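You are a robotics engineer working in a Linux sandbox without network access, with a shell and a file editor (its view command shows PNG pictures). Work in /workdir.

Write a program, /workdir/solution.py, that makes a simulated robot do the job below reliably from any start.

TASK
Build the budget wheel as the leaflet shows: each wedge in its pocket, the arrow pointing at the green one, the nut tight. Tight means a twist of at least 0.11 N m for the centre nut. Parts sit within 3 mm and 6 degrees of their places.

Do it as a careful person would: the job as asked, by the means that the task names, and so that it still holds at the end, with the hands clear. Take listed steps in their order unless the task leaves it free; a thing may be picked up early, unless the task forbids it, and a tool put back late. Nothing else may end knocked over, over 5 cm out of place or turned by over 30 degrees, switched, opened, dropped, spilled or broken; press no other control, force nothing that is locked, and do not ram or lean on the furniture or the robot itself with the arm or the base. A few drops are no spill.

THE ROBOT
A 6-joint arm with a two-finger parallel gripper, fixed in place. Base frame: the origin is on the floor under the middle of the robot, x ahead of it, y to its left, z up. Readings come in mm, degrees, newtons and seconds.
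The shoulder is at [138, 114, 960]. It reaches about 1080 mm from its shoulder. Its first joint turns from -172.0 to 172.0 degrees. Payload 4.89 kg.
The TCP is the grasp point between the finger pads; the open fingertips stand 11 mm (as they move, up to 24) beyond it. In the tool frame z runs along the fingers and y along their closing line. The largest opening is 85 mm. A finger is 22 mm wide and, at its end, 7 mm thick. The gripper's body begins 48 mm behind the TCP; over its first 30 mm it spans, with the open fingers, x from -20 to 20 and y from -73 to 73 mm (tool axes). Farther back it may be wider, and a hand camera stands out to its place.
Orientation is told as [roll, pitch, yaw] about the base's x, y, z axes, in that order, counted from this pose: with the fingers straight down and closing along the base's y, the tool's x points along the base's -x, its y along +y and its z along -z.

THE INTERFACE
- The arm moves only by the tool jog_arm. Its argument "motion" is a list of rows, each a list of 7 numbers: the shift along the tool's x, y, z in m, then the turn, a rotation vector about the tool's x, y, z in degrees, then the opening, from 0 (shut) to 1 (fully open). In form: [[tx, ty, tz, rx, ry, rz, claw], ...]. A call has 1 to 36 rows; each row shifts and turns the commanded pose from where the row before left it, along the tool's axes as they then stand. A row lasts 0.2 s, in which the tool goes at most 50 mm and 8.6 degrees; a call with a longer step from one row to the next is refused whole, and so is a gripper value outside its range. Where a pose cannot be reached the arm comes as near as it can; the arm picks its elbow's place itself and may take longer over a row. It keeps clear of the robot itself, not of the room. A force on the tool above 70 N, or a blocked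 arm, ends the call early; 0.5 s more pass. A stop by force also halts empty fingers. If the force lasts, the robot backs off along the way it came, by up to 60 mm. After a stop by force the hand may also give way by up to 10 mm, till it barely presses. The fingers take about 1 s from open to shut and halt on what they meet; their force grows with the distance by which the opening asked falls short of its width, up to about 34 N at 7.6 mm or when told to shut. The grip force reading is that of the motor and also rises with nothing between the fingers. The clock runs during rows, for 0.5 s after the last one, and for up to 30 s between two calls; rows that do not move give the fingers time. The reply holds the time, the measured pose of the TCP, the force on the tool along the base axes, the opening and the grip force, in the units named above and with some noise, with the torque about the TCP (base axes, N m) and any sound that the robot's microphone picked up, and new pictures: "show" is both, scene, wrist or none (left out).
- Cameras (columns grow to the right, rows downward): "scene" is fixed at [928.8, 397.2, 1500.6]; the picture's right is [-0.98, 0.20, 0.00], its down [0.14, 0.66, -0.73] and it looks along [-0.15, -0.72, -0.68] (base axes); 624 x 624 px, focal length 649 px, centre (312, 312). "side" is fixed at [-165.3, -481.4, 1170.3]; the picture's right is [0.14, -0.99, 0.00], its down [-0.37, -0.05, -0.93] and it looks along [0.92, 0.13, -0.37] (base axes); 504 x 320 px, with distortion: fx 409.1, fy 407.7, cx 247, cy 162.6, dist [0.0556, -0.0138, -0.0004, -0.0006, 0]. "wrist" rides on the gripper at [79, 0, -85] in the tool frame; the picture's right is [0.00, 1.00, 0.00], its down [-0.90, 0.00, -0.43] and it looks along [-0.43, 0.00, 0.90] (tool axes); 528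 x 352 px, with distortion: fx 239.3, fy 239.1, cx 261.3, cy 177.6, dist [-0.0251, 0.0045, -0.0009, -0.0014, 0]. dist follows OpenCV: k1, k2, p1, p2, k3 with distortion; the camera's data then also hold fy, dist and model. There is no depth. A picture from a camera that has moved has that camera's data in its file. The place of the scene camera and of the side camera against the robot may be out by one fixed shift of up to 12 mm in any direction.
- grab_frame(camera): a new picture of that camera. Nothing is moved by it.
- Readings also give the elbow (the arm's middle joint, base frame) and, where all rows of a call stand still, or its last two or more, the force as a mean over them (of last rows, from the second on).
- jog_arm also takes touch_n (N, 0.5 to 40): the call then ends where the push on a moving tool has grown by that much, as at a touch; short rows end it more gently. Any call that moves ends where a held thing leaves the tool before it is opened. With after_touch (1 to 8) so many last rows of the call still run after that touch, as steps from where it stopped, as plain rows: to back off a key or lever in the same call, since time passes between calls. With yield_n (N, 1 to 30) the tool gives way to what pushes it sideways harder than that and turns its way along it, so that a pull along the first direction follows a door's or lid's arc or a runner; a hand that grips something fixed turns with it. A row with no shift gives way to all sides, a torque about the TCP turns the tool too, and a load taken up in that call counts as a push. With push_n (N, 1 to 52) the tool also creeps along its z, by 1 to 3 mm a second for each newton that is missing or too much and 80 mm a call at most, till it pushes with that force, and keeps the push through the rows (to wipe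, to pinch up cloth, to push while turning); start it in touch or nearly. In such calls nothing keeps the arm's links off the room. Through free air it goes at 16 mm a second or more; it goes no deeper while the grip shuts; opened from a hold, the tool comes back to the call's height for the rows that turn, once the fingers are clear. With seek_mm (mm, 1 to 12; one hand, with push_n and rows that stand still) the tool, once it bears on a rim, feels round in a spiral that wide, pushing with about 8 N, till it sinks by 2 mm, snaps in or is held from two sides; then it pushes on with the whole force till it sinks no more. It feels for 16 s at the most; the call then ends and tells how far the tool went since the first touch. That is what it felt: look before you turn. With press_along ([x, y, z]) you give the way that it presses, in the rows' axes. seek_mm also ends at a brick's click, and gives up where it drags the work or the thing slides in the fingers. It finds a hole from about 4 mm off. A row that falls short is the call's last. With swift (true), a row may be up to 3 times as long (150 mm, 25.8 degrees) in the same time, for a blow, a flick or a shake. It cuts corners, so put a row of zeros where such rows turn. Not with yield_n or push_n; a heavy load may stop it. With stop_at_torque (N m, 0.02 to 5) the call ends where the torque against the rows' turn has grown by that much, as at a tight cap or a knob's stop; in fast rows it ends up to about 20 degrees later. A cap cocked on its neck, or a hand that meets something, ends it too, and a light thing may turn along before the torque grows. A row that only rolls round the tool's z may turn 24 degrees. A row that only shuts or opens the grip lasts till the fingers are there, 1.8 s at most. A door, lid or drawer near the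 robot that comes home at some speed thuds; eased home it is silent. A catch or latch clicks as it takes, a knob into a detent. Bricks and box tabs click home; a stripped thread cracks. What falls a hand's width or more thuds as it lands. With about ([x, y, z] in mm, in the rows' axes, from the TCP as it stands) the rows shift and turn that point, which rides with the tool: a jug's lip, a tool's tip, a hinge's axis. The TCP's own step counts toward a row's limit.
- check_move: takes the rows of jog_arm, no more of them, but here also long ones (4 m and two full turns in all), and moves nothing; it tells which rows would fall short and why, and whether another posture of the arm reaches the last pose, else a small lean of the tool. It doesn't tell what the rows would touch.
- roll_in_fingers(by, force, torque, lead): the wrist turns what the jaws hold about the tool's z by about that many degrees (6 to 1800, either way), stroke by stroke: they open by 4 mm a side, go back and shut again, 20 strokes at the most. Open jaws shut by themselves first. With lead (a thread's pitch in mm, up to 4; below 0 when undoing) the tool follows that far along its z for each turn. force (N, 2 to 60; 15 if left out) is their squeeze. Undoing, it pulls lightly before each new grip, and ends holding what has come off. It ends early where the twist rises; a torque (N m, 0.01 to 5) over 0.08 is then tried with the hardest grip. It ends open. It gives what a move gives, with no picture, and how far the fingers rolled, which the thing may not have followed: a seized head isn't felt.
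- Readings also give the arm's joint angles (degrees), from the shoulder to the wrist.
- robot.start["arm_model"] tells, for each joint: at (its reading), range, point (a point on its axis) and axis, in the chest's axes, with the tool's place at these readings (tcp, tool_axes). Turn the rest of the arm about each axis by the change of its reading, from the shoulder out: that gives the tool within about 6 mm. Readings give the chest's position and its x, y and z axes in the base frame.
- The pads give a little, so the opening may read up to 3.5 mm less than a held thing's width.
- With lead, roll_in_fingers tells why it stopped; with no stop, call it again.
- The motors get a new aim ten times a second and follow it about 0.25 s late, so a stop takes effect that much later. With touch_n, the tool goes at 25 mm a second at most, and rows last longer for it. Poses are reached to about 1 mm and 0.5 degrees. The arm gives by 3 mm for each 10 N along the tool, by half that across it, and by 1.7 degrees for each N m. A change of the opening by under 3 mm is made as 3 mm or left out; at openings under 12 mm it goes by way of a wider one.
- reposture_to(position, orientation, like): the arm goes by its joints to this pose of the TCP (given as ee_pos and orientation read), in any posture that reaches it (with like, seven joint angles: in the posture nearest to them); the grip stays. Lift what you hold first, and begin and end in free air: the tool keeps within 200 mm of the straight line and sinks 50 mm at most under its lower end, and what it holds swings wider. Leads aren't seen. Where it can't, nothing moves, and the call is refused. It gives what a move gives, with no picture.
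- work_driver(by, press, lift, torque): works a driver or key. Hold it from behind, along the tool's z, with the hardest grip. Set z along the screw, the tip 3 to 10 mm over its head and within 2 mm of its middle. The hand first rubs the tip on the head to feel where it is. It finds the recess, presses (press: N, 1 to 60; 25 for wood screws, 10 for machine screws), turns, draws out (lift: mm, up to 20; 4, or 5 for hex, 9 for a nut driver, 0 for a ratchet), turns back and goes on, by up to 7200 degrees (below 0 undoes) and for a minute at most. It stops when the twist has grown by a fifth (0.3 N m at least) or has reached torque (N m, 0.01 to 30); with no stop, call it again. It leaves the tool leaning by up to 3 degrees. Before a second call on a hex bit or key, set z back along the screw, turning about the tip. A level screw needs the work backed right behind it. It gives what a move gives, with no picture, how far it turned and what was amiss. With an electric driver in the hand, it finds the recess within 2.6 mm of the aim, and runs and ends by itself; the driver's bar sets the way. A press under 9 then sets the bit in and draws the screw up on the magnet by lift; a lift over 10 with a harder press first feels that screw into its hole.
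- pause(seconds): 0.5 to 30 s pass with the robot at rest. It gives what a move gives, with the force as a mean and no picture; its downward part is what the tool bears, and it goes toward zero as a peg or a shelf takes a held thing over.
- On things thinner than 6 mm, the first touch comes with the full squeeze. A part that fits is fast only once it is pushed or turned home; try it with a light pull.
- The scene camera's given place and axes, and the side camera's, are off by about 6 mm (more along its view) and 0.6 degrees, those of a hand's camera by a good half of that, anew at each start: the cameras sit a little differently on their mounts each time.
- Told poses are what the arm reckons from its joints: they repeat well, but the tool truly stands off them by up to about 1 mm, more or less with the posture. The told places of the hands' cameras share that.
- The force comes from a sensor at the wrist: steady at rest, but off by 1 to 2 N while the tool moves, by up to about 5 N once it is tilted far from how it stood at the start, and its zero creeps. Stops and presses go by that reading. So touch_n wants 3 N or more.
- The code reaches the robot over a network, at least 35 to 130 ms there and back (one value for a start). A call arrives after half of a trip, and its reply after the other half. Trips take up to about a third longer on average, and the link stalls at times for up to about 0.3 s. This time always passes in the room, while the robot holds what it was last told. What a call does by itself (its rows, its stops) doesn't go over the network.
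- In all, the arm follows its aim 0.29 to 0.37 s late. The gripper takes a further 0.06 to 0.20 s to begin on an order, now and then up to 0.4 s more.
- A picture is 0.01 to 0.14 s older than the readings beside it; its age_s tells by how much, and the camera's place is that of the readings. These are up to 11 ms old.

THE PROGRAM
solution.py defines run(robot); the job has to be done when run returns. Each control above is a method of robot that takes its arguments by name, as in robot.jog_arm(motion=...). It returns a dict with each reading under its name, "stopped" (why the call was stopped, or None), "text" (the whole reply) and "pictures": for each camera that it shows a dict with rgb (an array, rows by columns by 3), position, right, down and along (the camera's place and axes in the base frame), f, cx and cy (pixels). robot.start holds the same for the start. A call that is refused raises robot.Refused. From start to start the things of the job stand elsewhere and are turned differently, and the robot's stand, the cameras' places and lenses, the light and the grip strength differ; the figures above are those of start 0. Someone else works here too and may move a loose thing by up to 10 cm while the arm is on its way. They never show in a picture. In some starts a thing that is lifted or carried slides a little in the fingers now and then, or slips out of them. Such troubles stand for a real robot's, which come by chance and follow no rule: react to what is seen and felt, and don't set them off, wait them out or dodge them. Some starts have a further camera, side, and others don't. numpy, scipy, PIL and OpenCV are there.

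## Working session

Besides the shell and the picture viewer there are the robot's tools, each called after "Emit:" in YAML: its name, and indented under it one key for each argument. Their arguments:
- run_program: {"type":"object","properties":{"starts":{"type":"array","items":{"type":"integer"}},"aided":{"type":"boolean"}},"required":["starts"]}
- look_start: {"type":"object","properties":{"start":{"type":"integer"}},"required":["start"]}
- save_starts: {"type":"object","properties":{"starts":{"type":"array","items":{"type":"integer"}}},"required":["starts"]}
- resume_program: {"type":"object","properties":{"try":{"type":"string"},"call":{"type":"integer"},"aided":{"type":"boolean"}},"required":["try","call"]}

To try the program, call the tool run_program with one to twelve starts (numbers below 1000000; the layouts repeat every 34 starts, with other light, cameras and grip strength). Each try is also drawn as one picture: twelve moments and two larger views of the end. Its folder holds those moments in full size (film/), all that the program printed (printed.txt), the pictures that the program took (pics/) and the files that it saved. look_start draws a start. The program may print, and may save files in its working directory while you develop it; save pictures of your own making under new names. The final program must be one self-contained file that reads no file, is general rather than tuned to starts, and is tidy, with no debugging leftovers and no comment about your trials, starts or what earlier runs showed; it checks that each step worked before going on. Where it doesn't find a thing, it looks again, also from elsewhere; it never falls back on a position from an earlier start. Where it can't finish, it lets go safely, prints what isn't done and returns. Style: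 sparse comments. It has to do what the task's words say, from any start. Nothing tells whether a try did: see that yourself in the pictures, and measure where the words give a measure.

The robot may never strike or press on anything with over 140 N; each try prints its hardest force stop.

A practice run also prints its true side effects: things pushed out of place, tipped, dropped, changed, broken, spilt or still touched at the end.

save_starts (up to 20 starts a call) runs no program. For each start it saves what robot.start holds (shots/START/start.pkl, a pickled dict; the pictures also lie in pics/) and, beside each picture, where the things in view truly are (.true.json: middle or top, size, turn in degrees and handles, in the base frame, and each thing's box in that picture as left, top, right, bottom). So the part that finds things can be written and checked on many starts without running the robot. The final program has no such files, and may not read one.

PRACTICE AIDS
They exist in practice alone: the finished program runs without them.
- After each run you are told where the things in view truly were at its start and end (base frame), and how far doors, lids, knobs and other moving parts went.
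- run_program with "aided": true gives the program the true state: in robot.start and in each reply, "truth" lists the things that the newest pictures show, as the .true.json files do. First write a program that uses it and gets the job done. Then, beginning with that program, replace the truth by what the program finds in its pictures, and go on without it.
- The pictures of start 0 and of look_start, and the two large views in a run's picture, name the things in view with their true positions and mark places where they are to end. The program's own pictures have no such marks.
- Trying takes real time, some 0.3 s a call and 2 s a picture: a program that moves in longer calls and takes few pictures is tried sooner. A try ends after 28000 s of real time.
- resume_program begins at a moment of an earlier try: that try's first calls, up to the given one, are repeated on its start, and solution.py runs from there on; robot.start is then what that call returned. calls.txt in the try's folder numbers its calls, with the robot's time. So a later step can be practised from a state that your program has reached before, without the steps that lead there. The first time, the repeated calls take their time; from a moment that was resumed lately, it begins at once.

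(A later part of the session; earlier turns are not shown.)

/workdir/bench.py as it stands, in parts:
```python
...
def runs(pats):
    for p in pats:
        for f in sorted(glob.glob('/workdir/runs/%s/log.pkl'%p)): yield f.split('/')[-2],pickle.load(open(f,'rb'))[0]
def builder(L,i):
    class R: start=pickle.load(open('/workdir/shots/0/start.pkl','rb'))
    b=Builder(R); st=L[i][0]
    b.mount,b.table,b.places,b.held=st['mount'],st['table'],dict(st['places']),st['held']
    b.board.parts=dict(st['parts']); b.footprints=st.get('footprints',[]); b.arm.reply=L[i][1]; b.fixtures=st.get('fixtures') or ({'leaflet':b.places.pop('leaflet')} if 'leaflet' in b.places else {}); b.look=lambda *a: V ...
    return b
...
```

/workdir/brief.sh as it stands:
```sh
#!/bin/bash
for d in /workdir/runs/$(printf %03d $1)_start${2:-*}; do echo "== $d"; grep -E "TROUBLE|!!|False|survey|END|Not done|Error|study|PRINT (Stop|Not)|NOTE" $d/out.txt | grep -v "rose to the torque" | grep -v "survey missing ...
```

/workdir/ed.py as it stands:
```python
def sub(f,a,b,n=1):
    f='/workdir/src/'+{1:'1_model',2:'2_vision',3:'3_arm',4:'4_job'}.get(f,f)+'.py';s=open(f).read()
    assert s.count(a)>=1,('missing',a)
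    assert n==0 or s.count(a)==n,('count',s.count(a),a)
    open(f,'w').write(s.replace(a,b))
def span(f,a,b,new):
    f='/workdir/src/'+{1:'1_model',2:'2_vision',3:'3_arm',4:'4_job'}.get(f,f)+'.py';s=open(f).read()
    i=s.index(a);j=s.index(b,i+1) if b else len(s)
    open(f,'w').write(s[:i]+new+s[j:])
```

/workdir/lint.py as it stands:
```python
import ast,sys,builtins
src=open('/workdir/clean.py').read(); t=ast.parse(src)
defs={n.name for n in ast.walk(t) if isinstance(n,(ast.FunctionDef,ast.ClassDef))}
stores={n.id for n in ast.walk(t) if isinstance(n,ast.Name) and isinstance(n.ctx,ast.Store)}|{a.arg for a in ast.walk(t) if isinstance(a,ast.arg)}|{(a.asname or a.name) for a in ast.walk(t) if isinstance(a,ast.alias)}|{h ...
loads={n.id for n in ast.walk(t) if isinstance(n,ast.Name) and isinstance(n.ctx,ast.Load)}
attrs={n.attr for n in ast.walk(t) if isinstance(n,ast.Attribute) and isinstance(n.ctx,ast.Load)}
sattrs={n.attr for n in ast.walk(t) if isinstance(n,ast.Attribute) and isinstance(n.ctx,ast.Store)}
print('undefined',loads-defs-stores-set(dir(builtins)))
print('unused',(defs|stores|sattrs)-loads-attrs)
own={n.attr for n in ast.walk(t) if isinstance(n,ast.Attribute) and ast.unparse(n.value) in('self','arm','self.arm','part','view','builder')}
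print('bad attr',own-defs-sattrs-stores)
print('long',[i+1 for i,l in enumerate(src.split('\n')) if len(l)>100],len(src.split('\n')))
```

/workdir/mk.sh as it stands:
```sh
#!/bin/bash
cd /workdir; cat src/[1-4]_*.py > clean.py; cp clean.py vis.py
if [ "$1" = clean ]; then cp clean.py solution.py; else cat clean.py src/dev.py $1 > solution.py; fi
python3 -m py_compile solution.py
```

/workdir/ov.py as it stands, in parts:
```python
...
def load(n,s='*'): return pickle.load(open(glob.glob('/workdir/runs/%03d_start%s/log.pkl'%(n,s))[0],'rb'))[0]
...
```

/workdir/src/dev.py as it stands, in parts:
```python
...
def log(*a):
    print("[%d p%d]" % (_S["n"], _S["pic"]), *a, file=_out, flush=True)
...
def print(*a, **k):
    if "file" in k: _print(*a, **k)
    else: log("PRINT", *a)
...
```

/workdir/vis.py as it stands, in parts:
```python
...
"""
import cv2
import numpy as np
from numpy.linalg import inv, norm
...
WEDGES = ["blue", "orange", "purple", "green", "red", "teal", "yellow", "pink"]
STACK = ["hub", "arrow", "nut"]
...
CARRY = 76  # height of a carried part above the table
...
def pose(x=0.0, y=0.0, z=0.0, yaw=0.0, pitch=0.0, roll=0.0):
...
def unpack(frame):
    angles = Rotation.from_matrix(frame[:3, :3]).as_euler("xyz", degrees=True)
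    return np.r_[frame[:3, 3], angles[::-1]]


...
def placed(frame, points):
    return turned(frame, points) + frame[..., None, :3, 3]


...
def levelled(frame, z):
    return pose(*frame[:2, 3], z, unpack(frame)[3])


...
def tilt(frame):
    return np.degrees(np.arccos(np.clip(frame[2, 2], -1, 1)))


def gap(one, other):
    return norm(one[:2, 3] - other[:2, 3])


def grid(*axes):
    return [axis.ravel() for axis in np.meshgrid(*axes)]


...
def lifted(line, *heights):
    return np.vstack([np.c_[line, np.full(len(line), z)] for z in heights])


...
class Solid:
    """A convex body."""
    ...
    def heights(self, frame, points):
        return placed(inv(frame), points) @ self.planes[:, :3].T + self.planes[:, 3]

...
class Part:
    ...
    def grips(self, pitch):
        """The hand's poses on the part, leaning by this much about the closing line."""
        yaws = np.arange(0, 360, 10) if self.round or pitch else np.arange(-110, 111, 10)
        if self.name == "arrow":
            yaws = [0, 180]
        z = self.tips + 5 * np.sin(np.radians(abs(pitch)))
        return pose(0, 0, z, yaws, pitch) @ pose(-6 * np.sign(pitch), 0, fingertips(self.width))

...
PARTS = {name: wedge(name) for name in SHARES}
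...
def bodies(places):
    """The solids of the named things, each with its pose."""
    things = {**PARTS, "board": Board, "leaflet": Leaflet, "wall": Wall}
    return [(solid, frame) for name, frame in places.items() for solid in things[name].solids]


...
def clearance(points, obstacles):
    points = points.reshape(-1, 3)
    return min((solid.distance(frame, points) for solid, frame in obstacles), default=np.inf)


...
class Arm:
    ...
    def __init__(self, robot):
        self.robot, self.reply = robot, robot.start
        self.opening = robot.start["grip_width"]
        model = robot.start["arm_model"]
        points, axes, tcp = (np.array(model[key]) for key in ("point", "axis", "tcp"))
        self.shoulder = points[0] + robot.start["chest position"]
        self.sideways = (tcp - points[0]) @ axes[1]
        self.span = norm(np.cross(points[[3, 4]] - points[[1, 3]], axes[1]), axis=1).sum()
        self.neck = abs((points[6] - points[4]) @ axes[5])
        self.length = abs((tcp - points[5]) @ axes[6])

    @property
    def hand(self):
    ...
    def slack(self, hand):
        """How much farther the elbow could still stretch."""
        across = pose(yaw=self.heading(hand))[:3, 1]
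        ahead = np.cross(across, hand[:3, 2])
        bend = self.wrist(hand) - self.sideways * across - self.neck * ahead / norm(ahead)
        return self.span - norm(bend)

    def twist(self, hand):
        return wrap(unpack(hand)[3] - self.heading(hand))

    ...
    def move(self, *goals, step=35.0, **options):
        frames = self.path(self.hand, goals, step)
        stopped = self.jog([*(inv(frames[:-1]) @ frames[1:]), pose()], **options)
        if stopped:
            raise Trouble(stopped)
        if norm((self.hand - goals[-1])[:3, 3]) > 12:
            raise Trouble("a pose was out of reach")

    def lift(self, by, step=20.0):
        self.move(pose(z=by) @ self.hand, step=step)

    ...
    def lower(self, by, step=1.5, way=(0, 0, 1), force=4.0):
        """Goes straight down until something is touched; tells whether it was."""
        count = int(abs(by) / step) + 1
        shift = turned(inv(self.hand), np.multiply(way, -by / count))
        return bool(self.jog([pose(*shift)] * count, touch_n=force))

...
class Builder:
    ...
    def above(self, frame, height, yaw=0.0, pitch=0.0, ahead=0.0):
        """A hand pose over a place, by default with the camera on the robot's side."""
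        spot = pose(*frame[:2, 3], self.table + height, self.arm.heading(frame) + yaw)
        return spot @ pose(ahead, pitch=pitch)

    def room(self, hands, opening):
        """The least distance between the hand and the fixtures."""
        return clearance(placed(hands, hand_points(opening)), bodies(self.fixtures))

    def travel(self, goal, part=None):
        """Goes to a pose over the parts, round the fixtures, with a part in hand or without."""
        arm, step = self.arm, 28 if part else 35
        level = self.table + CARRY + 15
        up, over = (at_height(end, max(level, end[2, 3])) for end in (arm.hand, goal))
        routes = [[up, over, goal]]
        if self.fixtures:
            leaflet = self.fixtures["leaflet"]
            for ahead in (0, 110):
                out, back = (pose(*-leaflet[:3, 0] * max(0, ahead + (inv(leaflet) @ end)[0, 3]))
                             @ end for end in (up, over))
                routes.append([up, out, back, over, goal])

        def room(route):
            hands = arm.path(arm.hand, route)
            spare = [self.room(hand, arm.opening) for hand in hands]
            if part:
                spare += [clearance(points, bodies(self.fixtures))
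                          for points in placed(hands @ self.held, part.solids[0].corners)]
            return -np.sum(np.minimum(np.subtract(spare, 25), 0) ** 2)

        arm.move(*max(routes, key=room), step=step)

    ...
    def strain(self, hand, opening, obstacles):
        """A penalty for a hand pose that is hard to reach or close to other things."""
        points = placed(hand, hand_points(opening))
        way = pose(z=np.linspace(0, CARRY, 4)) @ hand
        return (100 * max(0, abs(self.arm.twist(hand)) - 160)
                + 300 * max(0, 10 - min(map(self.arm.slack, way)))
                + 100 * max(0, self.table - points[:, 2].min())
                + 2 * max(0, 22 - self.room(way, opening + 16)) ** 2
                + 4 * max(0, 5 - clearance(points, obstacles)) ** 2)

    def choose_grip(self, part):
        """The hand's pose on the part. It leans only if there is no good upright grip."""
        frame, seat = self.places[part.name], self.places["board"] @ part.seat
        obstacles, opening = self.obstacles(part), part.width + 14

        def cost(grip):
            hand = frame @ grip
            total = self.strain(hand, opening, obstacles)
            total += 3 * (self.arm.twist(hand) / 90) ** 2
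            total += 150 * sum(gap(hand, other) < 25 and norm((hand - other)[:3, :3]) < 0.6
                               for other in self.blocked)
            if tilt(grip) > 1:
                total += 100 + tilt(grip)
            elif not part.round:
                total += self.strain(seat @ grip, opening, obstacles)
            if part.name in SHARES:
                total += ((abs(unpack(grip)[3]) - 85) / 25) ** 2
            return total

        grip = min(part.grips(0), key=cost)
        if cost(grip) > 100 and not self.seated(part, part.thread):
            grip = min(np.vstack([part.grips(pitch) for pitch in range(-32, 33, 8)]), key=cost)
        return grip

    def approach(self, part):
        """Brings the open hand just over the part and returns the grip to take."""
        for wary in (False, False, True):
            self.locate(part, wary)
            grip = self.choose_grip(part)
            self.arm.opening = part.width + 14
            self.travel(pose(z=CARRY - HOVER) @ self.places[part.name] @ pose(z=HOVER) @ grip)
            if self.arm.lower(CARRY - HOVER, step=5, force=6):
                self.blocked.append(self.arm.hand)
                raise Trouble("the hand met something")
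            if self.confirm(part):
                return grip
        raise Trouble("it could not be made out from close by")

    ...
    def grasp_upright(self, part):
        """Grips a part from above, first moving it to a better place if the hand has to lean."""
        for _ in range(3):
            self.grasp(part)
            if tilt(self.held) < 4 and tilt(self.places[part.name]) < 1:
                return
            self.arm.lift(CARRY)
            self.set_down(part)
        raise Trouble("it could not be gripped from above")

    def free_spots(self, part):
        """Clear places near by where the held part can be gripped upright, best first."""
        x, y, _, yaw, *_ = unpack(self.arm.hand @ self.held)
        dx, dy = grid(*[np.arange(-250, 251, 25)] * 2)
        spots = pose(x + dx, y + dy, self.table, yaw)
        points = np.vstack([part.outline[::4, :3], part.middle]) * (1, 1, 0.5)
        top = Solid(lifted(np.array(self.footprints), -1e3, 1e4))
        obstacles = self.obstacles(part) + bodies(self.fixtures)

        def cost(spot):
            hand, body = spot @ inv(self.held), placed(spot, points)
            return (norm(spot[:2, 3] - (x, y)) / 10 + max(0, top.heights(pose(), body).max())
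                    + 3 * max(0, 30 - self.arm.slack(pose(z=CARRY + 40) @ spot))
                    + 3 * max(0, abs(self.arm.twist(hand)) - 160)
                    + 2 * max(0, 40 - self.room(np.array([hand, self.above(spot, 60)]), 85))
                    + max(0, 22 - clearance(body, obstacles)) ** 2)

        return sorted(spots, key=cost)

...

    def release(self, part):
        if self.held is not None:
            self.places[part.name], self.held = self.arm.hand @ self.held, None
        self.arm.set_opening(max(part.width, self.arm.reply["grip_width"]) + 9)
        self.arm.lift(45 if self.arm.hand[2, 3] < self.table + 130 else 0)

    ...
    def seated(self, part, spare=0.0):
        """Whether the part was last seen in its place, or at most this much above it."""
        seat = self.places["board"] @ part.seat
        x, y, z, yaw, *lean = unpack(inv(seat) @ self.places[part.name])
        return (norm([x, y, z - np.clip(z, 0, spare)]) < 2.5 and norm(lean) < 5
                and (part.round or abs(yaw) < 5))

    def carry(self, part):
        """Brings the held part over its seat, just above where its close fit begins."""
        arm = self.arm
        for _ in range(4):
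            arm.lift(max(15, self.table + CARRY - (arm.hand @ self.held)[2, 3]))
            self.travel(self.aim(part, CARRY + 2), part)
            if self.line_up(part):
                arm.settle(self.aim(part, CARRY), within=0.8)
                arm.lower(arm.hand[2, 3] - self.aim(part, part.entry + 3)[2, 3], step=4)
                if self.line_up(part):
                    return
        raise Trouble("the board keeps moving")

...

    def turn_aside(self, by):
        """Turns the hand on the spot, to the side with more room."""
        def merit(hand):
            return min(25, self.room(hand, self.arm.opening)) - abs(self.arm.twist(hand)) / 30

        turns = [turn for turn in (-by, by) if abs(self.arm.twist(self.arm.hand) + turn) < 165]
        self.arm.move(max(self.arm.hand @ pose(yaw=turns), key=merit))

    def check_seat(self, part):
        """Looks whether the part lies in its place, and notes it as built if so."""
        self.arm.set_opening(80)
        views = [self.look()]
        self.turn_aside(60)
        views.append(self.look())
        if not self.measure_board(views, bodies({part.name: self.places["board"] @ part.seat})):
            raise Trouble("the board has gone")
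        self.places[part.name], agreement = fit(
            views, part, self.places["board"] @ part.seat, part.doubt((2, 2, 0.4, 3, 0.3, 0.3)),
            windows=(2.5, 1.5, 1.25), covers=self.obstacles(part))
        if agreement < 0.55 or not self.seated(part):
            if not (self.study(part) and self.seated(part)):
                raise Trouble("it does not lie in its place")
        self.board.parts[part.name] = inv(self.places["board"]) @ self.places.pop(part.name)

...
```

```bash
cd /workdir && cat > /tmp/e.py <<'E'
from ed import *
span(4,'    def choose_grip','    def approach','''    def grip_cost(self, part, frame, grip):
        """How awkward a grip is, at the part's place and over its seat; 100 is too awkward."""
        obstacles, opening, hand = self.obstacles(part), part.width + 14, frame @ grip
        cost = self.strain(hand, opening, obstacles) + 3 * (self.arm.twist(hand) / 90) ** 2
        cost += 150 * sum(gap(hand, other) < 25 and norm((hand - other)[:3, :3]) < 0.6
                          for other in self.blocked)
        if tilt(grip) > 1:
            cost += 100 + tilt(grip)
        elif not part.round:
            cost += self.strain(self.places["board"] @ part.seat @ grip, opening, obstacles)
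        if part.name in WEDGES:
            cost += ((abs(unpack(grip)[3]) - 85) / 25) ** 2
        return cost

    def choose_grip(self, part):
        """The hand's pose on the part. It leans only if there is no good upright grip."""
        cost = partial(self.grip_cost, part, self.places[part.name])
        grip = min(part.grips(0), key=cost)
        if cost(grip) > 100 and not self.seated(part, part.thread):
            grip = min(np.vstack([part.grips(pitch) for pitch in range(-32, 33, 8)]), key=cost)
        return grip

''')
sub(1,"import cv2\n","from functools import partial\n\nimport cv2\n")
E
./py /tmp/e.py; ./mk.sh; cat > /tmp/a.py <<'E'
from bench import *
import json
# seat-side cost of the best grip in all recorded layouts
for name,L in runs(['014*','015*','016*','017*']):
    i=[i for i,(st,r) in enumerate(L) if st['ctx'] and st['ctx'][0].startswith('fit_part')][0]
    b=builder(L,i); out=[]
    for n in WEDGES+STACK:
        p=PARTS[n]
        if n not in b.places: continue
        seat=b.places['board']@p.seat; ob=b.obstacles(p)
        s=min(b.strain(seat@g,p.width+14,ob) for g in p.grips(0))
        c=min(b.grip_cost(p,b.places[n],g) for g in p.grips(0))
        if s>12 or c>40: out.append('%s %d/%d'%(n,s,c))
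        b.board.parts[n]=p.seat; b.places.pop(n)
    print(name,round(clearance(b.places['board'][None,:3,3]+(0,0,1),bodies(b.fixtures))),round(b.arm.slack(b.above(b.places['board'],116))),out)
E
./py /tmp/a.py
```

```text
014_start1 137 218 ['blue 0/3095', 'pink 14/14', 'nut 0/1085']
014_start10 124 222 ['pink 14/14']
014_start11 164 327 ['blue 0/780', 'pink 14/15', 'nut 0/2357']
014_start12 123 345 ['pink 14/16', 'nut 0/533']
014_start14 120 190 ['pink 14/14', 'nut 0/636']
014_start2 135 257 ['teal 0/2638', 'pink 14/15', 'nut 0/1384']
014_start21 136 187 ['blue 0/313', 'red 0/7217', 'pink 14/14', 'nut 0/2152']
014_start3 133 251 []
014_start5 143 202 ['pink 14/15', 'nut 0/2729']
014_start7 122 229 ['pink 14/14']
014_start8 135 296 ['blue 0/540', 'pink 14/14', 'nut 0/1876']
014_start9 148 307 ['blue 0/106', 'pink 14/14']
015_start1 137 218 ['blue 0/3086', 'pink 14/14', 'nut 0/1189']
015_start12 124 296 ['pink 14/16', 'nut 0/541']
015_start2 135 257 ['teal 0/2660', 'pink 14/15', 'nut 0/1390']
015_start21 137 187 ['blue 0/276', 'red 0/7282', 'pink 14/14', 'nut 0/2279']
015_start3 133 251 ['pink 14/15']
015_start5 143 202 ['pink 14/15', 'nut 0/2155']
015_start8 136 296 ['blue 0/537', 'pink 14/14', 'nut 0/1843']
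015_start9 148 307 ['blue 0/100', 'pink 14/14']
016_start15 125 225 ['blue 0/397', 'pink 14/14']
016_start16 125 199 ['pink 14/14', 'nut 0/2522']
016_start17 139 365 ['blue 0/595', 'teal 0/2664', 'pink 14/14']
017_start18 124 199 ['pink 14/14']
017_start19 120 282 ['pink 14/15']
017_start20 135 271 ['pink 14/16', 'nut 0/662']
017_start22 130 308 ['blue 0/130', 'teal 0/1474', 'pink 14/14', 'nut 0/553']
017_start23 137 258 ['blue 0/1446', 'pink 14/14', 'nut 0/2807']
017_start24 124 208 ['blue 0/1083', 'pink 14/17']
017_start25 119 149 ['blue 0/1333', 'pink 14/14', 'hub 0/8547', 'arrow 11/448']
017_start26 126 188 ['pink 14/16']
017_start27 132 164 ['blue 0/210', 'pink 14/15', 'hub 0/9371']
017_start28 129 245 ['blue 0/1300', 'pink 14/15', 'hub 0/4920', 'nut 0/459']
```

```bash
cd /workdir && cat > /tmp/e.py <<'E'
from ed import *
span(4,'    def free_spots','    def release','''    def free_spot(self, part, taken):
        """A clear place near by where the held part can be gripped upright."""
        arm = self.arm
        here = levelled(arm.hand @ self.held, self.table)
        reach = np.arange(-250, 251, 25)
        x, y, turn = grid(reach, reach, (0, -30, 30) if part.name == "arrow" else 0)
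        points = np.vstack([part.outline[::4, :3], part.middle]) * (1, 1, 0.5)
        top = Solid(lifted(np.array(self.footprints), -1e3, 1e4))
        obstacles = self.obstacles(part) + bodies(self.fixtures)

        def cost(spot):
            hand, body = spot @ inv(self.held), placed(spot, points)
            return (gap(spot, here) / 10 + max(0, top.heights(pose(), body).max())
                    + 1000 * sum(gap(spot, other) < 70 for other in taken)
                    + 3 * max(0, 30 - arm.slack(pose(z=CARRY + 40) @ spot))
                    + 3 * max(0, abs(arm.twist(hand)) - arm.twist_limit + 10)
                    + 2 * max(0, 40 - self.room(np.array([hand, self.above(spot, 60)]), 85))
                    + max(0, 22 - clearance(body, obstacles)) ** 2)

        def handy(spot):
            return any(self.grip_cost(part, spot, grip) < 50 for grip in part.grips(0))

        spots = sorted(pose(x, y) @ here @ pose(yaw=turn), key=cost)
        return next(filter(handy, spots[:20]), spots[0])

    def set_down(self, part):
        """Lays the held part on the table, to be gripped anew."""
        taken = []
        for _ in range(3):
            taken.append(self.free_spot(part, taken))
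            self.travel(pose(z=CARRY) @ taken[-1] @ inv(self.held), part)
            self.arm.lower(CARRY + 3, step=3)
            if (self.arm.hand @ self.held)[2, 3] < self.table + 6:
                break
        self.release(part)

''')
sub(4,"abs(self.arm.twist(hand)) - 160)","abs(self.arm.twist(hand)) - self.arm.twist_limit)")
span(4,'    def turn_aside','    def check_seat','''    def turn_aside(self, by):
        """Turns the hand on the spot, to the side with more room."""
        arm = self.arm

        def merit(hand):
            return min(25, self.room(hand, arm.opening)) - abs(arm.twist(hand)) / 30

        turns = [turn for turn in (-by, by) if abs(arm.twist(arm.hand) + turn) < arm.twist_limit]
        arm.move(max(arm.hand @ pose(yaw=turns), key=merit))

''')
sub(3,'''        self.length = abs((tcp - points[5]) @ axes[6])
''','''        self.length = abs((tcp - points[5]) @ axes[6])
        self.twist_limit = min(model["range"][6][1], 180) - 12
''')
E
./py /tmp/e.py; ./mk.sh; ./py lint.py; cat > /tmp/a.py <<'E'
from bench import *
import time
for s in (25,27,23):
  L,S=pickle.load(open('/workdir/runs/017_start%d/log.pkl'%s,'rb')); prev=None;k=0
  for i in S:
    st=S[i]; c=st['ctx'][-1] if st['ctx'] else ''
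    if c.startswith('set_down') and c!=prev and k<4:
        k+=1; b=builder([(st,st['reply'])],0); p=PARTS[c.split(':')[1]]; t=time.time(); f=b.free_spot(p,[])
        print(s,i,c,unpack(inv(levelled(b.arm.hand@b.held,b.table))@f)[[0,1,3]],round(min(b.grip_cost(p,f,g) for g in p.grips(0))),round(time.time()-t,1))
    prev=c
E
./py /tmp/a.py
```

```text
undefined set()
unused {'_', 'run', '__init__'}
bad attr set()
long [] 1290
25 34 set_down:blue [-51.07  60.35   0.  ] 0 0.5
25 218 set_down:hub [-75.   0.   0.] 0 0.5
25 251 set_down:arrow [ 0.  0. 30.] 17 1.3
25 263 set_down:arrow [ 0.  0. 30.] 17 1.3
27 52 set_down:blue [  8.22 -34.39   0.  ] 0 0.6
27 236 set_down:hub [-75.   0.   0.] 0 0.5
23 34 set_down:blue [-12.5  -54.49  -0.  ] 0 0.6
23 327 set_down:nut [-50.  50.   0.] 0 0.5
23 347 set_down:nut [-50.  50.  -0.] 0 0.5
```

```bash
cd /workdir && cat > /tmp/e.py <<'E'
from ed import *
sub(4,'''        arm, step = self.arm, 28 if part else 35
''','''        arm = self.arm
        if part:
            lowest = placed(arm.hand @ self.held, part.solids[0].corners)[:, 2].min()
            arm.lift(max(0, self.table + CARRY - lowest))
''')
sub(4,"arm.move(*max(routes, key=room), step=step)","arm.move(*max(routes, key=room), step=28 if part else 35)")
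sub(4,'''            arm.lift(max(15, self.table + CARRY - (arm.hand @ self.held)[2, 3]))
''','')
sub(4,'''            self.arm.lift(CARRY)
            self.set_down(part)''','''            self.set_down(part)''')
E
./py /tmp/e.py; ./mk.sh; ./py lint.py
```

```text
undefined set()
unused {'_', 'run', '__init__'}
bad attr set()
long [] 1291
```

Emit:
run_program:
  starts: [25,29,30,31,32,33,17,7,10,11]
  aided: true

```text
start 25: the program ran to its end; ended at 846 s after 368 calls; force stops 0; side effects: none; picture: runs/018_start25/film.png
truly, at the start (base frame, mm): round budget board middle [754.0, -323.0, 772.0], turned 134.0 degrees; blue wedge middle [649.0, -601.0, 757.0], turned 31.0 degrees; orange wedge middle [858.0, -158.0, 757.0], turned 44.0 degrees; purple wedge middle [453.0, -338.0, 757.0], turned 105.0 degrees; green wedge middle [462.0, -517.0, 757.0], turned 27.0 degrees; red wedge middle [949.0, 109.0, 757.0], turned -147.0 degrees; teal wedge middle [597.0, -467.0, 757.0], turned -134.0 degrees; yellow wedge middle [844.0, -31.0, 757.0], turned 37.0 degrees; pink wedge middle [398.0, -452.0, 757.0], turned -120.0 degrees; hub disc middle [997.0, -10.0, 745.0], turned 16.0 degrees; pointer arrow middle [533.0, -297.0, 745.0], turned -31.0 degrees; centre nut middle [691.0, -507.0, 748.0], turned -128.0 degrees
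truly, at the end (base frame, mm): round budget board middle [754.0, -323.0, 772.0], turned 134.0 degrees; blue wedge middle [800.0, -355.0, 775.0], turned -35.0 degrees; orange wedge middle [795.0, -284.0, 775.0], turned 44.0 degrees; purple wedge middle [754.0, -266.0, 775.0], turned 90.0 degrees; green wedge middle [715.0, -282.0, 775.0], turned 134.0 degrees; red wedge middle [698.0, -323.0, 775.0], turned -179.0 degrees; teal wedge middle [708.0, -356.0, 775.0], turned -143.0 degrees; yellow wedge middle [729.0, -373.0, 775.0], turned -116.0 degrees; pink wedge middle [749.0, -379.0, 775.0], turned -95.0 degrees; hub disc middle [755.0, -323.0, 777.0], turned -9.0 degrees; pointer arrow middle [745.0, -312.0, 787.0], turned 134.0 degrees; centre nut middle [754.0, -323.0, 800.0], turned -123.0 degrees; wheel leaflet middle [1070.0, -172.0, 873.0], turned -135.0 degrees; third window handle middle [1015.0, -440.0, 1277.0], turned to 0.0 degrees (shut 0.0, open 90.0)
truly, parts that move: third window handle turns from 0 (shut) to 90 (open) degrees: 0 at the start, 0 to 0 on the way, 0 at the end

start 29: the program ran to its end; ended at 725 s after 306 calls; force stops 0; side effects: none; picture: runs/018_start29/film.png
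truly, at the start (base frame, mm): round budget board middle [667.0, -256.0, 772.0], turned -137.0 degrees; blue wedge middle [562.0, -598.0, 757.0], turned 63.0 degrees; orange wedge middle [783.0, -98.0, 757.0], turned -106.0 degrees; purple wedge middle [429.0, -294.0, 757.0], turned 40.0 degrees; green wedge middle [463.0, -487.0, 757.0], turned -28.0 degrees; red wedge middle [875.0, 111.0, 757.0], turned -79.0 degrees; teal wedge middle [626.0, -467.0, 757.0], turned 149.0 degrees; yellow wedge middle [723.0, -19.0, 757.0], turned -142.0 degrees; pink wedge middle [335.0, -398.0, 757.0], turned 161.0 degrees; hub disc middle [916.0, -26.0, 745.0], turned 68.0 degrees; pointer arrow middle [524.0, -382.0, 745.0], turned -146.0 degrees; centre nut middle [802.0, -355.0, 748.0], turned -60.0 degrees
truly, at the end (base frame, mm): round budget board middle [667.0, -256.0, 772.0], turned -137.0 degrees; blue wedge middle [700.0, -210.0, 775.0], turned 54.0 degrees; orange wedge middle [628.0, -215.0, 775.0], turned 133.0 degrees; purple wedge middle [611.0, -256.0, 775.0], turned -180.0 degrees; green wedge middle [626.0, -294.0, 775.0], turned -137.0 degrees; red wedge middle [667.0, -313.0, 775.0], turned -90.0 degrees; teal wedge middle [700.0, -302.0, 775.0], turned -54.0 degrees; yellow wedge middle [717.0, -281.0, 775.0], turned -27.0 degrees; pink wedge middle [723.0, -261.0, 775.0], turned -5.0 degrees; hub disc middle [667.0, -256.0, 777.0], turned 41.0 degrees; pointer arrow middle [657.0, -265.0, 787.0], turned -137.0 degrees; centre nut middle [667.0, -256.0, 800.0], turned -105.0 degrees; wheel leaflet middle [1035.0, -137.0, 873.0], turned -135.0 degrees
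truly, parts that move: third window handle turns from 0 (shut) to 90 (open) degrees: 0 at the start, 0 to 0 on the way, 0 at the end

start 30: the program ran to its end; ended at 784 s after 337 calls; force stops 0; side effects: none; picture: runs/018_start30/film.png
truly, at the start (base frame, mm): round budget board middle [505.0, -401.0, 772.0], turned -138.0 degrees; blue wedge middle [465.0, -722.0, 757.0], turned 107.0 degrees; orange wedge middle [683.0, -257.0, 757.0], turned 45.0 degrees; purple wedge middle [294.0, -431.0, 757.0], turned 167.0 degrees; green wedge middle [307.0, -619.0, 757.0], turned -80.0 degrees; red wedge middle [696.0, -108.0, 757.0], turned 22.0 degrees; teal wedge middle [432.0, -568.0, 757.0], turned -146.0 degrees; yellow wedge middle [565.0, -191.0, 757.0], turned -4.0 degrees; pink wedge middle [234.0, -517.0, 757.0], turned 86.0 degrees; hub disc middle [777.0, -34.0, 745.0], turned -35.0 degrees; pointer arrow middle [364.0, -516.0, 745.0], turned 72.0 degrees; centre nut middle [610.0, -556.0, 748.0], turned -20.0 degrees
truly, at the end (base frame, mm): round budget board middle [545.0, -443.0, 772.0], turned -140.0 degrees; blue wedge middle [581.0, -399.0, 775.0], turned 51.0 degrees; orange wedge middle [509.0, -400.0, 775.0], turned 130.0 degrees; purple wedge middle [488.0, -440.0, 775.0], turned 177.0 degrees; green wedge middle [502.0, -479.0, 775.0], turned -140.0 degrees; red wedge middle [542.0, -499.0, 775.0], turned -93.0 degrees; teal wedge middle [575.0, -490.0, 775.0], turned -57.0 degrees; yellow wedge middle [594.0, -471.0, 775.0], turned -30.0 degrees; pink wedge middle [601.0, -451.0, 775.0], turned -8.0 degrees; hub disc middle [545.0, -443.0, 777.0], turned -81.0 degrees; pointer arrow middle [534.0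, -452.0, 787.0], turned -140.0 degrees; centre nut middle [545.0, -443.0, 800.0], turned -26.0 degrees; wheel leaflet middle [894.0, -276.0, 873.0], turned -136.0 degrees; third window handle middle [838.0, -546.0, 1277.0], turned to 0.0 degrees (shut 0.0, open 90.0)
truly, parts that move: third window handle turns from 0 (shut) to 90 (open) degrees: 0 at the start, 0 to 0 on the way, 0 at the end

start 31: the program ran to its end; ended at 766 s after 355 calls; force stops 0; side effects: none; picture: runs/018_start31/film.png
truly, at the start (base frame, mm): round budget board middle [614.0, -346.0, 772.0], turned -135.0 degrees; blue wedge middle [470.0, -662.0, 757.0], turned -149.0 degrees; orange wedge middle [732.0, -196.0, 757.0], turned 49.0 degrees; purple wedge middle [434.0, -307.0, 757.0], turned -133.0 degrees; green wedge middle [328.0, -535.0, 757.0], turned -154.0 degrees; red wedge middle [770.0, -5.0, 757.0], turned 74.0 degrees; teal wedge middle [534.0, -525.0, 757.0], turned -149.0 degrees; yellow wedge middle [566.0, -170.0, 757.0], turned 77.0 degrees; pink wedge middle [336.0, -358.0, 757.0], turned -107.0 degrees; hub disc middle [631.0, -107.0, 745.0], turned 48.0 degrees; pointer arrow middle [427.0, -432.0, 745.0], turned -79.0 degrees; centre nut middle [609.0, -560.0, 748.0], turned -25.0 degrees
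truly, at the end (base frame, mm): round budget board middle [614.0, -345.0, 772.0], turned -135.0 degrees; blue wedge middle [646.0, -299.0, 775.0], turned 56.0 degrees; orange wedge middle [574.0, -305.0, 775.0], turned 135.0 degrees; purple wedge middle [557.0, -347.0, 775.0], turned -178.0 degrees; green wedge middle [574.0, -385.0, 775.0], turned -135.0 degrees; red wedge middle [615.0, -401.0, 775.0], turned -88.0 degrees; teal wedge middle [648.0, -390.0, 775.0], turned -52.0 degrees; yellow wedge middle [664.0, -370.0, 775.0], turned -25.0 degrees; pink wedge middle [670.0, -349.0, 775.0], turned -4.0 degrees; hub disc middle [614.0, -345.0, 777.0], turned 25.0 degrees; pointer arrow middle [604.0, -355.0, 787.0], turned -135.0 degrees; centre nut middle [614.0, -345.0, 800.0], turned -14.0 degrees; wheel leaflet middle [964.0, -207.0, 873.0], turned -135.0 degrees
truly, parts that move: third window handle turns from 0 (shut) to 90 (open) degrees: 0 at the start, 0 to 0 on the way, 0 at the end

start 32: the program ran to its end; ended at 806 s after 350 calls; force stops 0; side effects: none; picture: runs/018_start32/film.png
truly, at the start (base frame, mm): round budget board middle [676.0, -305.0, 772.0], turned -35.0 degrees; blue wedge middle [610.0, -672.0, 757.0], turned -41.0 degrees; orange wedge middle [860.0, -221.0, 757.0], turned 45.0 degrees; purple wedge middle [479.0, -391.0, 757.0], turned -148.0 degrees; green wedge middle [476.0, -588.0, 757.0], turned -160.0 degrees; red wedge middle [872.0, -12.0, 757.0], turned 120.0 degrees; teal wedge middle [705.0, -546.0, 757.0], turned -112.0 degrees; yellow wedge middle [772.0, -114.0, 757.0], turned 63.0 degrees; pink wedge middle [423.0, -504.0, 757.0], turned -122.0 degrees; hub disc middle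 [954.0, -124.0, 745.0], turned 118.0 degrees; pointer arrow middle [537.0, -475.0, 745.0], turned 22.0 degrees; centre nut middle [833.0, -414.0, 748.0], turned 74.0 degrees
truly, at the end (base frame, mm): round budget board middle [676.0, -304.0, 772.0], turned -35.0 degrees; blue wedge middle [625.0, -282.0, 775.0], turned 156.0 degrees; orange wedge middle [643.0, -351.0, 775.0], turned -125.0 degrees; purple wedge middle [687.0, -360.0, 775.0], turned -78.0 degrees; green wedge middle [722.0, -337.0, 775.0], turned -35.0 degrees; red wedge middle [731.0, -293.0, 775.0], turned 12.0 degrees; teal wedge middle [715.0, -263.0, 775.0], turned 48.0 degrees; yellow wedge middle [691.0, -250.0, 775.0], turned 75.0 degrees; pink wedge middle [670.0, -248.0, 775.0], turned 96.0 degrees; hub disc middle [676.0, -304.0, 777.0], turned 99.0 degrees; pointer arrow middle [688.0, -312.0, 787.0], turned -35.0 degrees; centre nut middle [676.0, -304.0, 800.0], turned 1.0 degrees; wheel leaflet middle [1070.0, -243.0, 873.0], turned -135.0 degrees

start 33: the program ran to its end; ended at 824 s after 344 calls; force stops 0; side effects: none; picture: runs/018_start33/film.png
truly, at the start (base frame, mm): round budget board middle [671.0, -358.0, 772.0], turned -41.0 degrees; blue wedge middle [568.0, -716.0, 757.0], turned -11.0 degrees; orange wedge middle [888.0, -151.0, 757.0], turned 153.0 degrees; purple wedge middle [422.0, -484.0, 757.0], turned 142.0 degrees; green wedge middle [456.0, -602.0, 757.0], turned 60.0 degrees; red wedge middle [856.0, -12.0, 757.0], turned 1.0 degrees; teal wedge middle [737.0, -593.0, 757.0], turned 37.0 degrees; yellow wedge middle [710.0, -120.0, 757.0], turned -83.0 degrees; pink wedge middle [353.0, -527.0, 757.0], turned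 158.0 degrees; hub disc middle [1026.0, -54.0, 745.0], turned -172.0 degrees; pointer arrow middle [603.0, -521.0, 745.0], turned -173.0 degrees; centre nut middle [824.0, -505.0, 748.0], turned -45.0 degrees
truly, at the end (base frame, mm): round budget board middle [671.0, -357.0, 772.0], turned -41.0 degrees; blue wedge middle [622.0, -329.0, 775.0], turned 150.0 degrees; orange wedge middle [634.0, -400.0, 775.0], turned -130.0 degrees; purple wedge middle [677.0, -413.0, 775.0], turned -84.0 degrees; green wedge middle [714.0, -393.0, 775.0], turned -40.0 degrees; red wedge middle [727.0, -350.0, 775.0], turned 6.0 degrees; teal wedge middle [712.0, -319.0, 775.0], turned 42.0 degrees; yellow wedge middle [691.0, -304.0, 775.0], turned 69.0 degrees; pink wedge middle [671.0, -300.0, 775.0], turned 91.0 degrees; hub disc middle [671.0, -357.0, 777.0], turned 153.0 degrees; pointer arrow middle [681.0, -366.0, 787.0], turned -40.0 degrees; centre nut middle [671.0, -357.0, 800.0], turned -55.0 degrees; wheel leaflet middle [1057.0, -262.0, 873.0], turned -134.0 degrees
truly, parts that move: third window handle turns from 0 (shut) to 90 (open) degrees: 0 at the start, 0 to 0 on the way, 0 at the end

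start 17: the program ran to its end; ended at 846 s after 366 calls; force stops 0; side effects: none; picture: runs/018_start17/film.png
truly, at the start (base frame, mm): round budget board middle [516.0, -304.0, 772.0], turned 53.0 degrees; blue wedge middle [467.0, -717.0, 757.0], turned 72.0 degrees; orange wedge middle [706.0, -210.0, 757.0], turned -108.0 degrees; purple wedge middle [352.0, -371.0, 757.0], turned 135.0 degrees; green wedge middle [347.0, -582.0, 757.0], turned 125.0 degrees; red wedge middle [808.0, -97.0, 757.0], turned -165.0 degrees; teal wedge middle [650.0, -564.0, 757.0], turned 49.0 degrees; yellow wedge middle [611.0, -137.0, 757.0], turned 33.0 degrees; pink wedge middle [293.0, -486.0, 757.0], turned -3.0 degrees; hub disc middle [631.0, -436.0, 745.0], turned -35.0 degrees; pointer arrow middle [470.0, -502.0, 745.0], turned -118.0 degrees; centre nut middle [561.0, -587.0, 748.0], turned -57.0 degrees
truly, at the end (base frame, mm): round budget board middle [515.0, -303.0, 772.0], turned 53.0 degrees; blue wedge middle [490.0, -354.0, 775.0], turned -117.0 degrees; orange wedge middle [561.0, -338.0, 775.0], turned -37.0 degrees; purple wedge middle [570.0, -295.0, 775.0], turned 9.0 degrees; green wedge middle [550.0, -259.0, 775.0], turned 53.0 degrees; red wedge middle [506.0, -248.0, 775.0], turned 100.0 degrees; teal wedge middle [475.0, -264.0, 775.0], turned 135.0 degrees; yellow wedge middle [462.0, -287.0, 775.0], turned 162.0 degrees; pink wedge middle [459.0, -308.0, 775.0], turned -176.0 degrees; hub disc middle [516.0, -303.0, 777.0], turned -33.0 degrees; pointer arrow middle [524.0, -293.0, 787.0], turned 53.0 degrees; centre nut middle [515.0, -303.0, 800.0], turned -82.0 degrees; wheel leaflet middle [929.0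, -243.0, 873.0], turned -135.0 degrees

start 7: the program ran to its end; ended at 739 s after 321 calls; force stops 0; side effects: none; picture: runs/018_start7/film.png
truly, at the start (base frame, mm): round budget board middle [644.0, -358.0, 772.0], turned -134.0 degrees; blue wedge middle [505.0, -706.0, 757.0], turned -162.0 degrees; orange wedge middle [789.0, -221.0, 757.0], turned 45.0 degrees; purple wedge middle [400.0, -407.0, 757.0], turned -73.0 degrees; green wedge middle [346.0, -553.0, 757.0], turned -111.0 degrees; red wedge middle [771.0, -39.0, 757.0], turned -130.0 degrees; teal wedge middle [540.0, -543.0, 757.0], turned -146.0 degrees; yellow wedge middle [675.0, -139.0, 757.0], turned -90.0 degrees; pink wedge middle [276.0, -484.0, 757.0], turned -144.0 degrees; hub disc middle [844.0, -140.0, 745.0], turned 42.0 degrees; pointer arrow middle [458.0, -500.0, 745.0], turned -172.0 degrees; centre nut middle [645.0, -555.0, 748.0], turned 139.0 degrees
truly, at the end (base frame, mm): round budget board middle [653.0, -411.0, 772.0], turned -134.0 degrees; blue wedge middle [685.0, -363.0, 775.0], turned 57.0 degrees; orange wedge middle [613.0, -372.0, 775.0], turned 136.0 degrees; purple wedge middle [598.0, -413.0, 775.0], turned -177.0 degrees; green wedge middle [614.0, -451.0, 775.0], turned -134.0 degrees; red wedge middle [656.0, -467.0, 775.0], turned -87.0 degrees; teal wedge middle [689.0, -455.0, 775.0], turned -51.0 degrees; yellow wedge middle [705.0, -434.0, 775.0], turned -24.0 degrees; pink wedge middle [710.0, -413.0, 775.0], turned -3.0 degrees; hub disc middle [654.0, -411.0, 777.0], turned 17.0 degrees; pointer arrow middle [643.0, -421.0, 787.0], turned -134.0 degrees; centre nut middle [653.0, -411.0, 800.0],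 turned 139.0 degrees; wheel leaflet middle [1000.0, -243.0, 873.0], turned -135.0 degrees; third window handle middle [944.0, -510.0, 1277.0], turned to 0.0 degrees (shut 0.0, open 90.0)
truly, parts that move: third window handle turns from 0 (shut) to 90 (open) degrees: 0 at the start, 0 to 0 on the way, 0 at the end

start 10: the program ran to its end; ended at 796 s after 338 calls; force stops 0; side effects: none; picture: runs/018_start10/film.png
truly, at the start (base frame, mm): round budget board middle [673.0, -319.0, 772.0], turned -137.0 degrees; blue wedge middle [541.0, -631.0, 757.0], turned -134.0 degrees; orange wedge middle [808.0, -149.0, 757.0], turned 45.0 degrees; purple wedge middle [469.0, -370.0, 757.0], turned -22.0 degrees; green wedge middle [429.0, -547.0, 757.0], turned -135.0 degrees; red wedge middle [816.0, 11.0, 757.0], turned 35.0 degrees; teal wedge middle [634.0, -552.0, 757.0], turned 147.0 degrees; yellow wedge middle [636.0, -97.0, 757.0], turned -113.0 degrees; pink wedge middle [364.0, -434.0, 757.0], turned 31.0 degrees; hub disc middle [899.0, -77.0, 745.0], turned -163.0 degrees; pointer arrow middle [512.0, -477.0, 745.0], turned -161.0 degrees; centre nut middle [598.0, -458.0, 748.0], turned 71.0 degrees
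truly, at the end (base frame, mm): round budget board middle [673.0, -319.0, 772.0], turned -138.0 degrees; blue wedge middle [706.0, -274.0, 775.0], turned 53.0 degrees; orange wedge middle [635.0, -277.0, 775.0], turned 132.0 degrees; purple wedge middle [617.0, -318.0, 775.0], turned 179.0 degrees; green wedge middle [631.0, -356.0, 775.0], turned -137.0 degrees; red wedge middle [672.0, -375.0, 775.0], turned -91.0 degrees; teal wedge middle [705.0, -365.0, 775.0], turned -55.0 degrees; yellow wedge middle [723.0, -345.0, 775.0], turned -28.0 degrees; pink wedge middle [729.0, -325.0, 775.0], turned -6.0 degrees; hub disc middle [673.0, -318.0, 777.0], turned 168.0 degrees; pointer arrow middle [662.0, -328.0, 787.0], turned -137.0 degrees; centre nut middle [673.0, -319.0, 800.0], turned 76.0 degrees; wheel leaflet middle [1035.0, -207.0, 873.0], turned -135.0 degrees
truly, parts that move: third window handle turns from 0 (shut) to 90 (open) degrees: 0 at the start, 0 to 0 on the way, 0 at the end

start 11: the program ran to its end; ended at 776 s after 345 calls; force stops 0; side effects: none; picture: runs/018_start11/film.png
truly, at the start (base frame, mm): round budget board middle [552.0, -317.0, 772.0], turned -135.0 degrees; blue wedge middle [555.0, -621.0, 757.0], turned 45.0 degrees; orange wedge middle [736.0, -194.0, 757.0], turned 42.0 degrees; purple wedge middle [374.0, -371.0, 757.0], turned 160.0 degrees; green wedge middle [384.0, -570.0, 757.0], turned 86.0 degrees; red wedge middle [747.0, -10.0, 757.0], turned 78.0 degrees; teal wedge middle [585.0, -502.0, 757.0], turned -140.0 degrees; yellow wedge middle [619.0, -114.0, 757.0], turned -175.0 degrees; pink wedge middle [235.0, -479.0, 757.0], turned 54.0 degrees; hub disc middle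 [897.0, -36.0, 745.0], turned 152.0 degrees; pointer arrow middle [465.0, -463.0, 745.0], turned 35.0 degrees; centre nut middle [706.0, -492.0, 748.0], turned -26.0 degrees
truly, at the end (base frame, mm): round budget board middle [552.0, -317.0, 772.0], turned -135.0 degrees; blue wedge middle [583.0, -270.0, 775.0], turned 56.0 degrees; orange wedge middle [512.0, -277.0, 775.0], turned 135.0 degrees; purple wedge middle [495.0, -319.0, 775.0], turned -178.0 degrees; green wedge middle [512.0, -357.0, 775.0], turned -135.0 degrees; red wedge middle [554.0, -373.0, 775.0], turned -88.0 degrees; teal wedge middle [587.0, -361.0, 775.0], turned -52.0 degrees; yellow wedge middle [603.0, -341.0, 775.0], turned -25.0 degrees; pink wedge middle [608.0, -320.0, 775.0], turned -4.0 degrees; hub disc middle [551.0, -317.0, 777.0], turned 116.0 degrees; pointer arrow middle [542.0, -327.0, 787.0], turned -135.0 degrees; centre nut middle [552.0, -317.0, 800.0], turned -33.0 degrees; wheel leaflet middle [969.0, -208.0, 873.0], turned -136.0 degrees
truly, parts that move: third window handle turns from 0 (shut) to 90 (open) degrees: 0 at the start, 0 to 0 on the way, 0 at the end
```

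```bash
cd /workdir && W=170 ./brief.sh 18 | grep -v "END\|TROUBLE.*left the tool" | head -50; for s in 30 7; do grep -h "measure_board" runs/018_start$s/out.txt | awk '{k=int($(NF-3)/10) int($(NF-2)/10); if(k!=p) print; p=k}' | head -5| tr -s ' '; done
cat > /tmp/a.py <<'E'
import pickle,glob,numpy as np,collections,re
for d in sorted(glob.glob('/workdir/runs/01[78]*')):
    S=pickle.load(open(d+'/log.pkl','rb'))[1]
    F=[(round(float(np.linalg.norm(S[i]['reply']['ft_force'])),1),i,S[i-1]['ctx'][-1:]) for i in S if i]
    c=collections.Counter(S[i]['ctx'][0] for i in S if i and S[i]['ctx'] and S[i]['ctx'][-1].startswith('insert') and S[i]['reply']['stopped'] and 'as much' in S[i]['reply']['stopped'])
    print(d[-11:],max(F),dict(c))
E
./py /tmp/a.py
```

```text
== /workdir/runs/018_start10
[71 p22] !! ['stopped in row 5: the held thing left the tool; the commanded pose is now the measured one']
[83 p27] study orange True [0.96, 0.53, 0.46, 0.46] [ 820.52 -135.58 740.55 45.72 0. 0. ] vs true [ 0. -0.4 0.6 -0.3] tilt 0
[331 p85] tighten NOTE 0.24 16
== /workdir/runs/018_start11
[338 p82] tighten NOTE 0.35 5
== /workdir/runs/018_start17
[341 p82] tighten NOTE 0.03 20
[359 p82] tighten NOTE 0.25 16
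== /workdir/runs/018_start25
[361 p84] tighten NOTE 0.22 11
== /workdir/runs/018_start29
[299 p77] tighten NOTE 0.23 3
== /workdir/runs/018_start30
[330 p89] tighten NOTE 0.23 15
== /workdir/runs/018_start31
[348 p84] tighten NOTE 0.21 13
== /workdir/runs/018_start32
[296 p79] measure_held False [0.83, 0.95] [ 6.05 -0.46 -33.06 -79.91 -0.44 2.71] vs true [ 4.4 2.3 -5.4 -73.1] tilt 0
[296 p79] TROUBLE ['insert:nut'] it is not where it was gripped
[343 p85] tighten NOTE 0.23 7
== /workdir/runs/018_start33
[241 p67] !! ['stopped in row 6: the held thing left the tool; the commanded pose is now the measured one']
[337 p85] tighten NOTE 0.27 3
== /workdir/runs/018_start7
[314 p85] tighten NOTE 0.22 10
[4 p1] measure_board True [0.87] [ 505.34 -404.23 741.17 -137.93]
[20 p9] measure_board True [0.87] [ 545.36 -446.99 741.29 -137.23]
[131 p44] measure_board True [0.92] [ 544.7 -442.55 740.16 -137.5 ]
[139 p46] measure_board True [0.89] [ 544.66 -442.71 740.16 -137.49]
[153 p50] measure_board True [0.9] [ 544.32 -442.77 740.18 -137.5 ]
[4 p1] measure_board True [0.91] [ 639.69 -360.59 738.46 -134.68]
[20 p9] measure_board True [0.89] [ 649.44 -412.59 738.57 -134.6 ]
[52 p23] measure_board True [0.94] [ 653.15 -410.8 740.46 -133.98]
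[110 p38] measure_board True [0.93] [ 653.24 -410.99 739.96 -134. ]
[120 p41] measure_board True [0.91] [ 653.09 -410.96 740.08 -134.05]
017_start18 (3.7, 182, ['insert:teal']) {'fit_part:yellow': 1}
017_start19 (3.3, 240, ['insert:arrow']) {'fit_part:purple': 1}
017_start20 (3.9, 160, ['insert:teal']) {'fit_part:pink': 2, 'fit_part:arrow': 1}
017_start22 (4.1, 345, ['tighten']) {}
017_start23 (6.7, 297, ['settle']) {'fit_part:arrow': 4}
017_start24 (5.1, 310, ['tighten']) {'fit_part:teal': 2}
017_start25 (3.7, 138, ['insert:red']) {}
017_start26 (3.3, 155, ['insert:teal']) {}
017_start27 (3.5, 160, ['insert:red']) {}
017_start28 (3.6, 310, ['grasp:nut']) {}
018_start10 (3.0, 281, ['insert:arrow']) {'fit_part:blue': 2}
018_start11 (3.7, 303, ['set_down:nut']) {'fit_part:purple': 1}
018_start17 (3.1, 304, ['grasp:nut']) {'fit_part:arrow': 1}
018_start25 (3.5, 307, ['insert:arrow']) {'fit_part:teal': 1}
018_start29 (4.1, 235, ['insert:hub']) {}
018_start30 (2.5, 92, ['insert:orange']) {}
018_start31 (2.8, 112, ['insert:green']) {'fit_part:teal': 3, 'fit_part:pink': 2}
018_start32 (3.8, 192, ['insert:yellow']) {'fit_part:pink': 1}
018_start33 (3.1, 153, ['confirm:teal']) {}
/018_start7 (4.1, 104, ['insert:purple']) {}
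```

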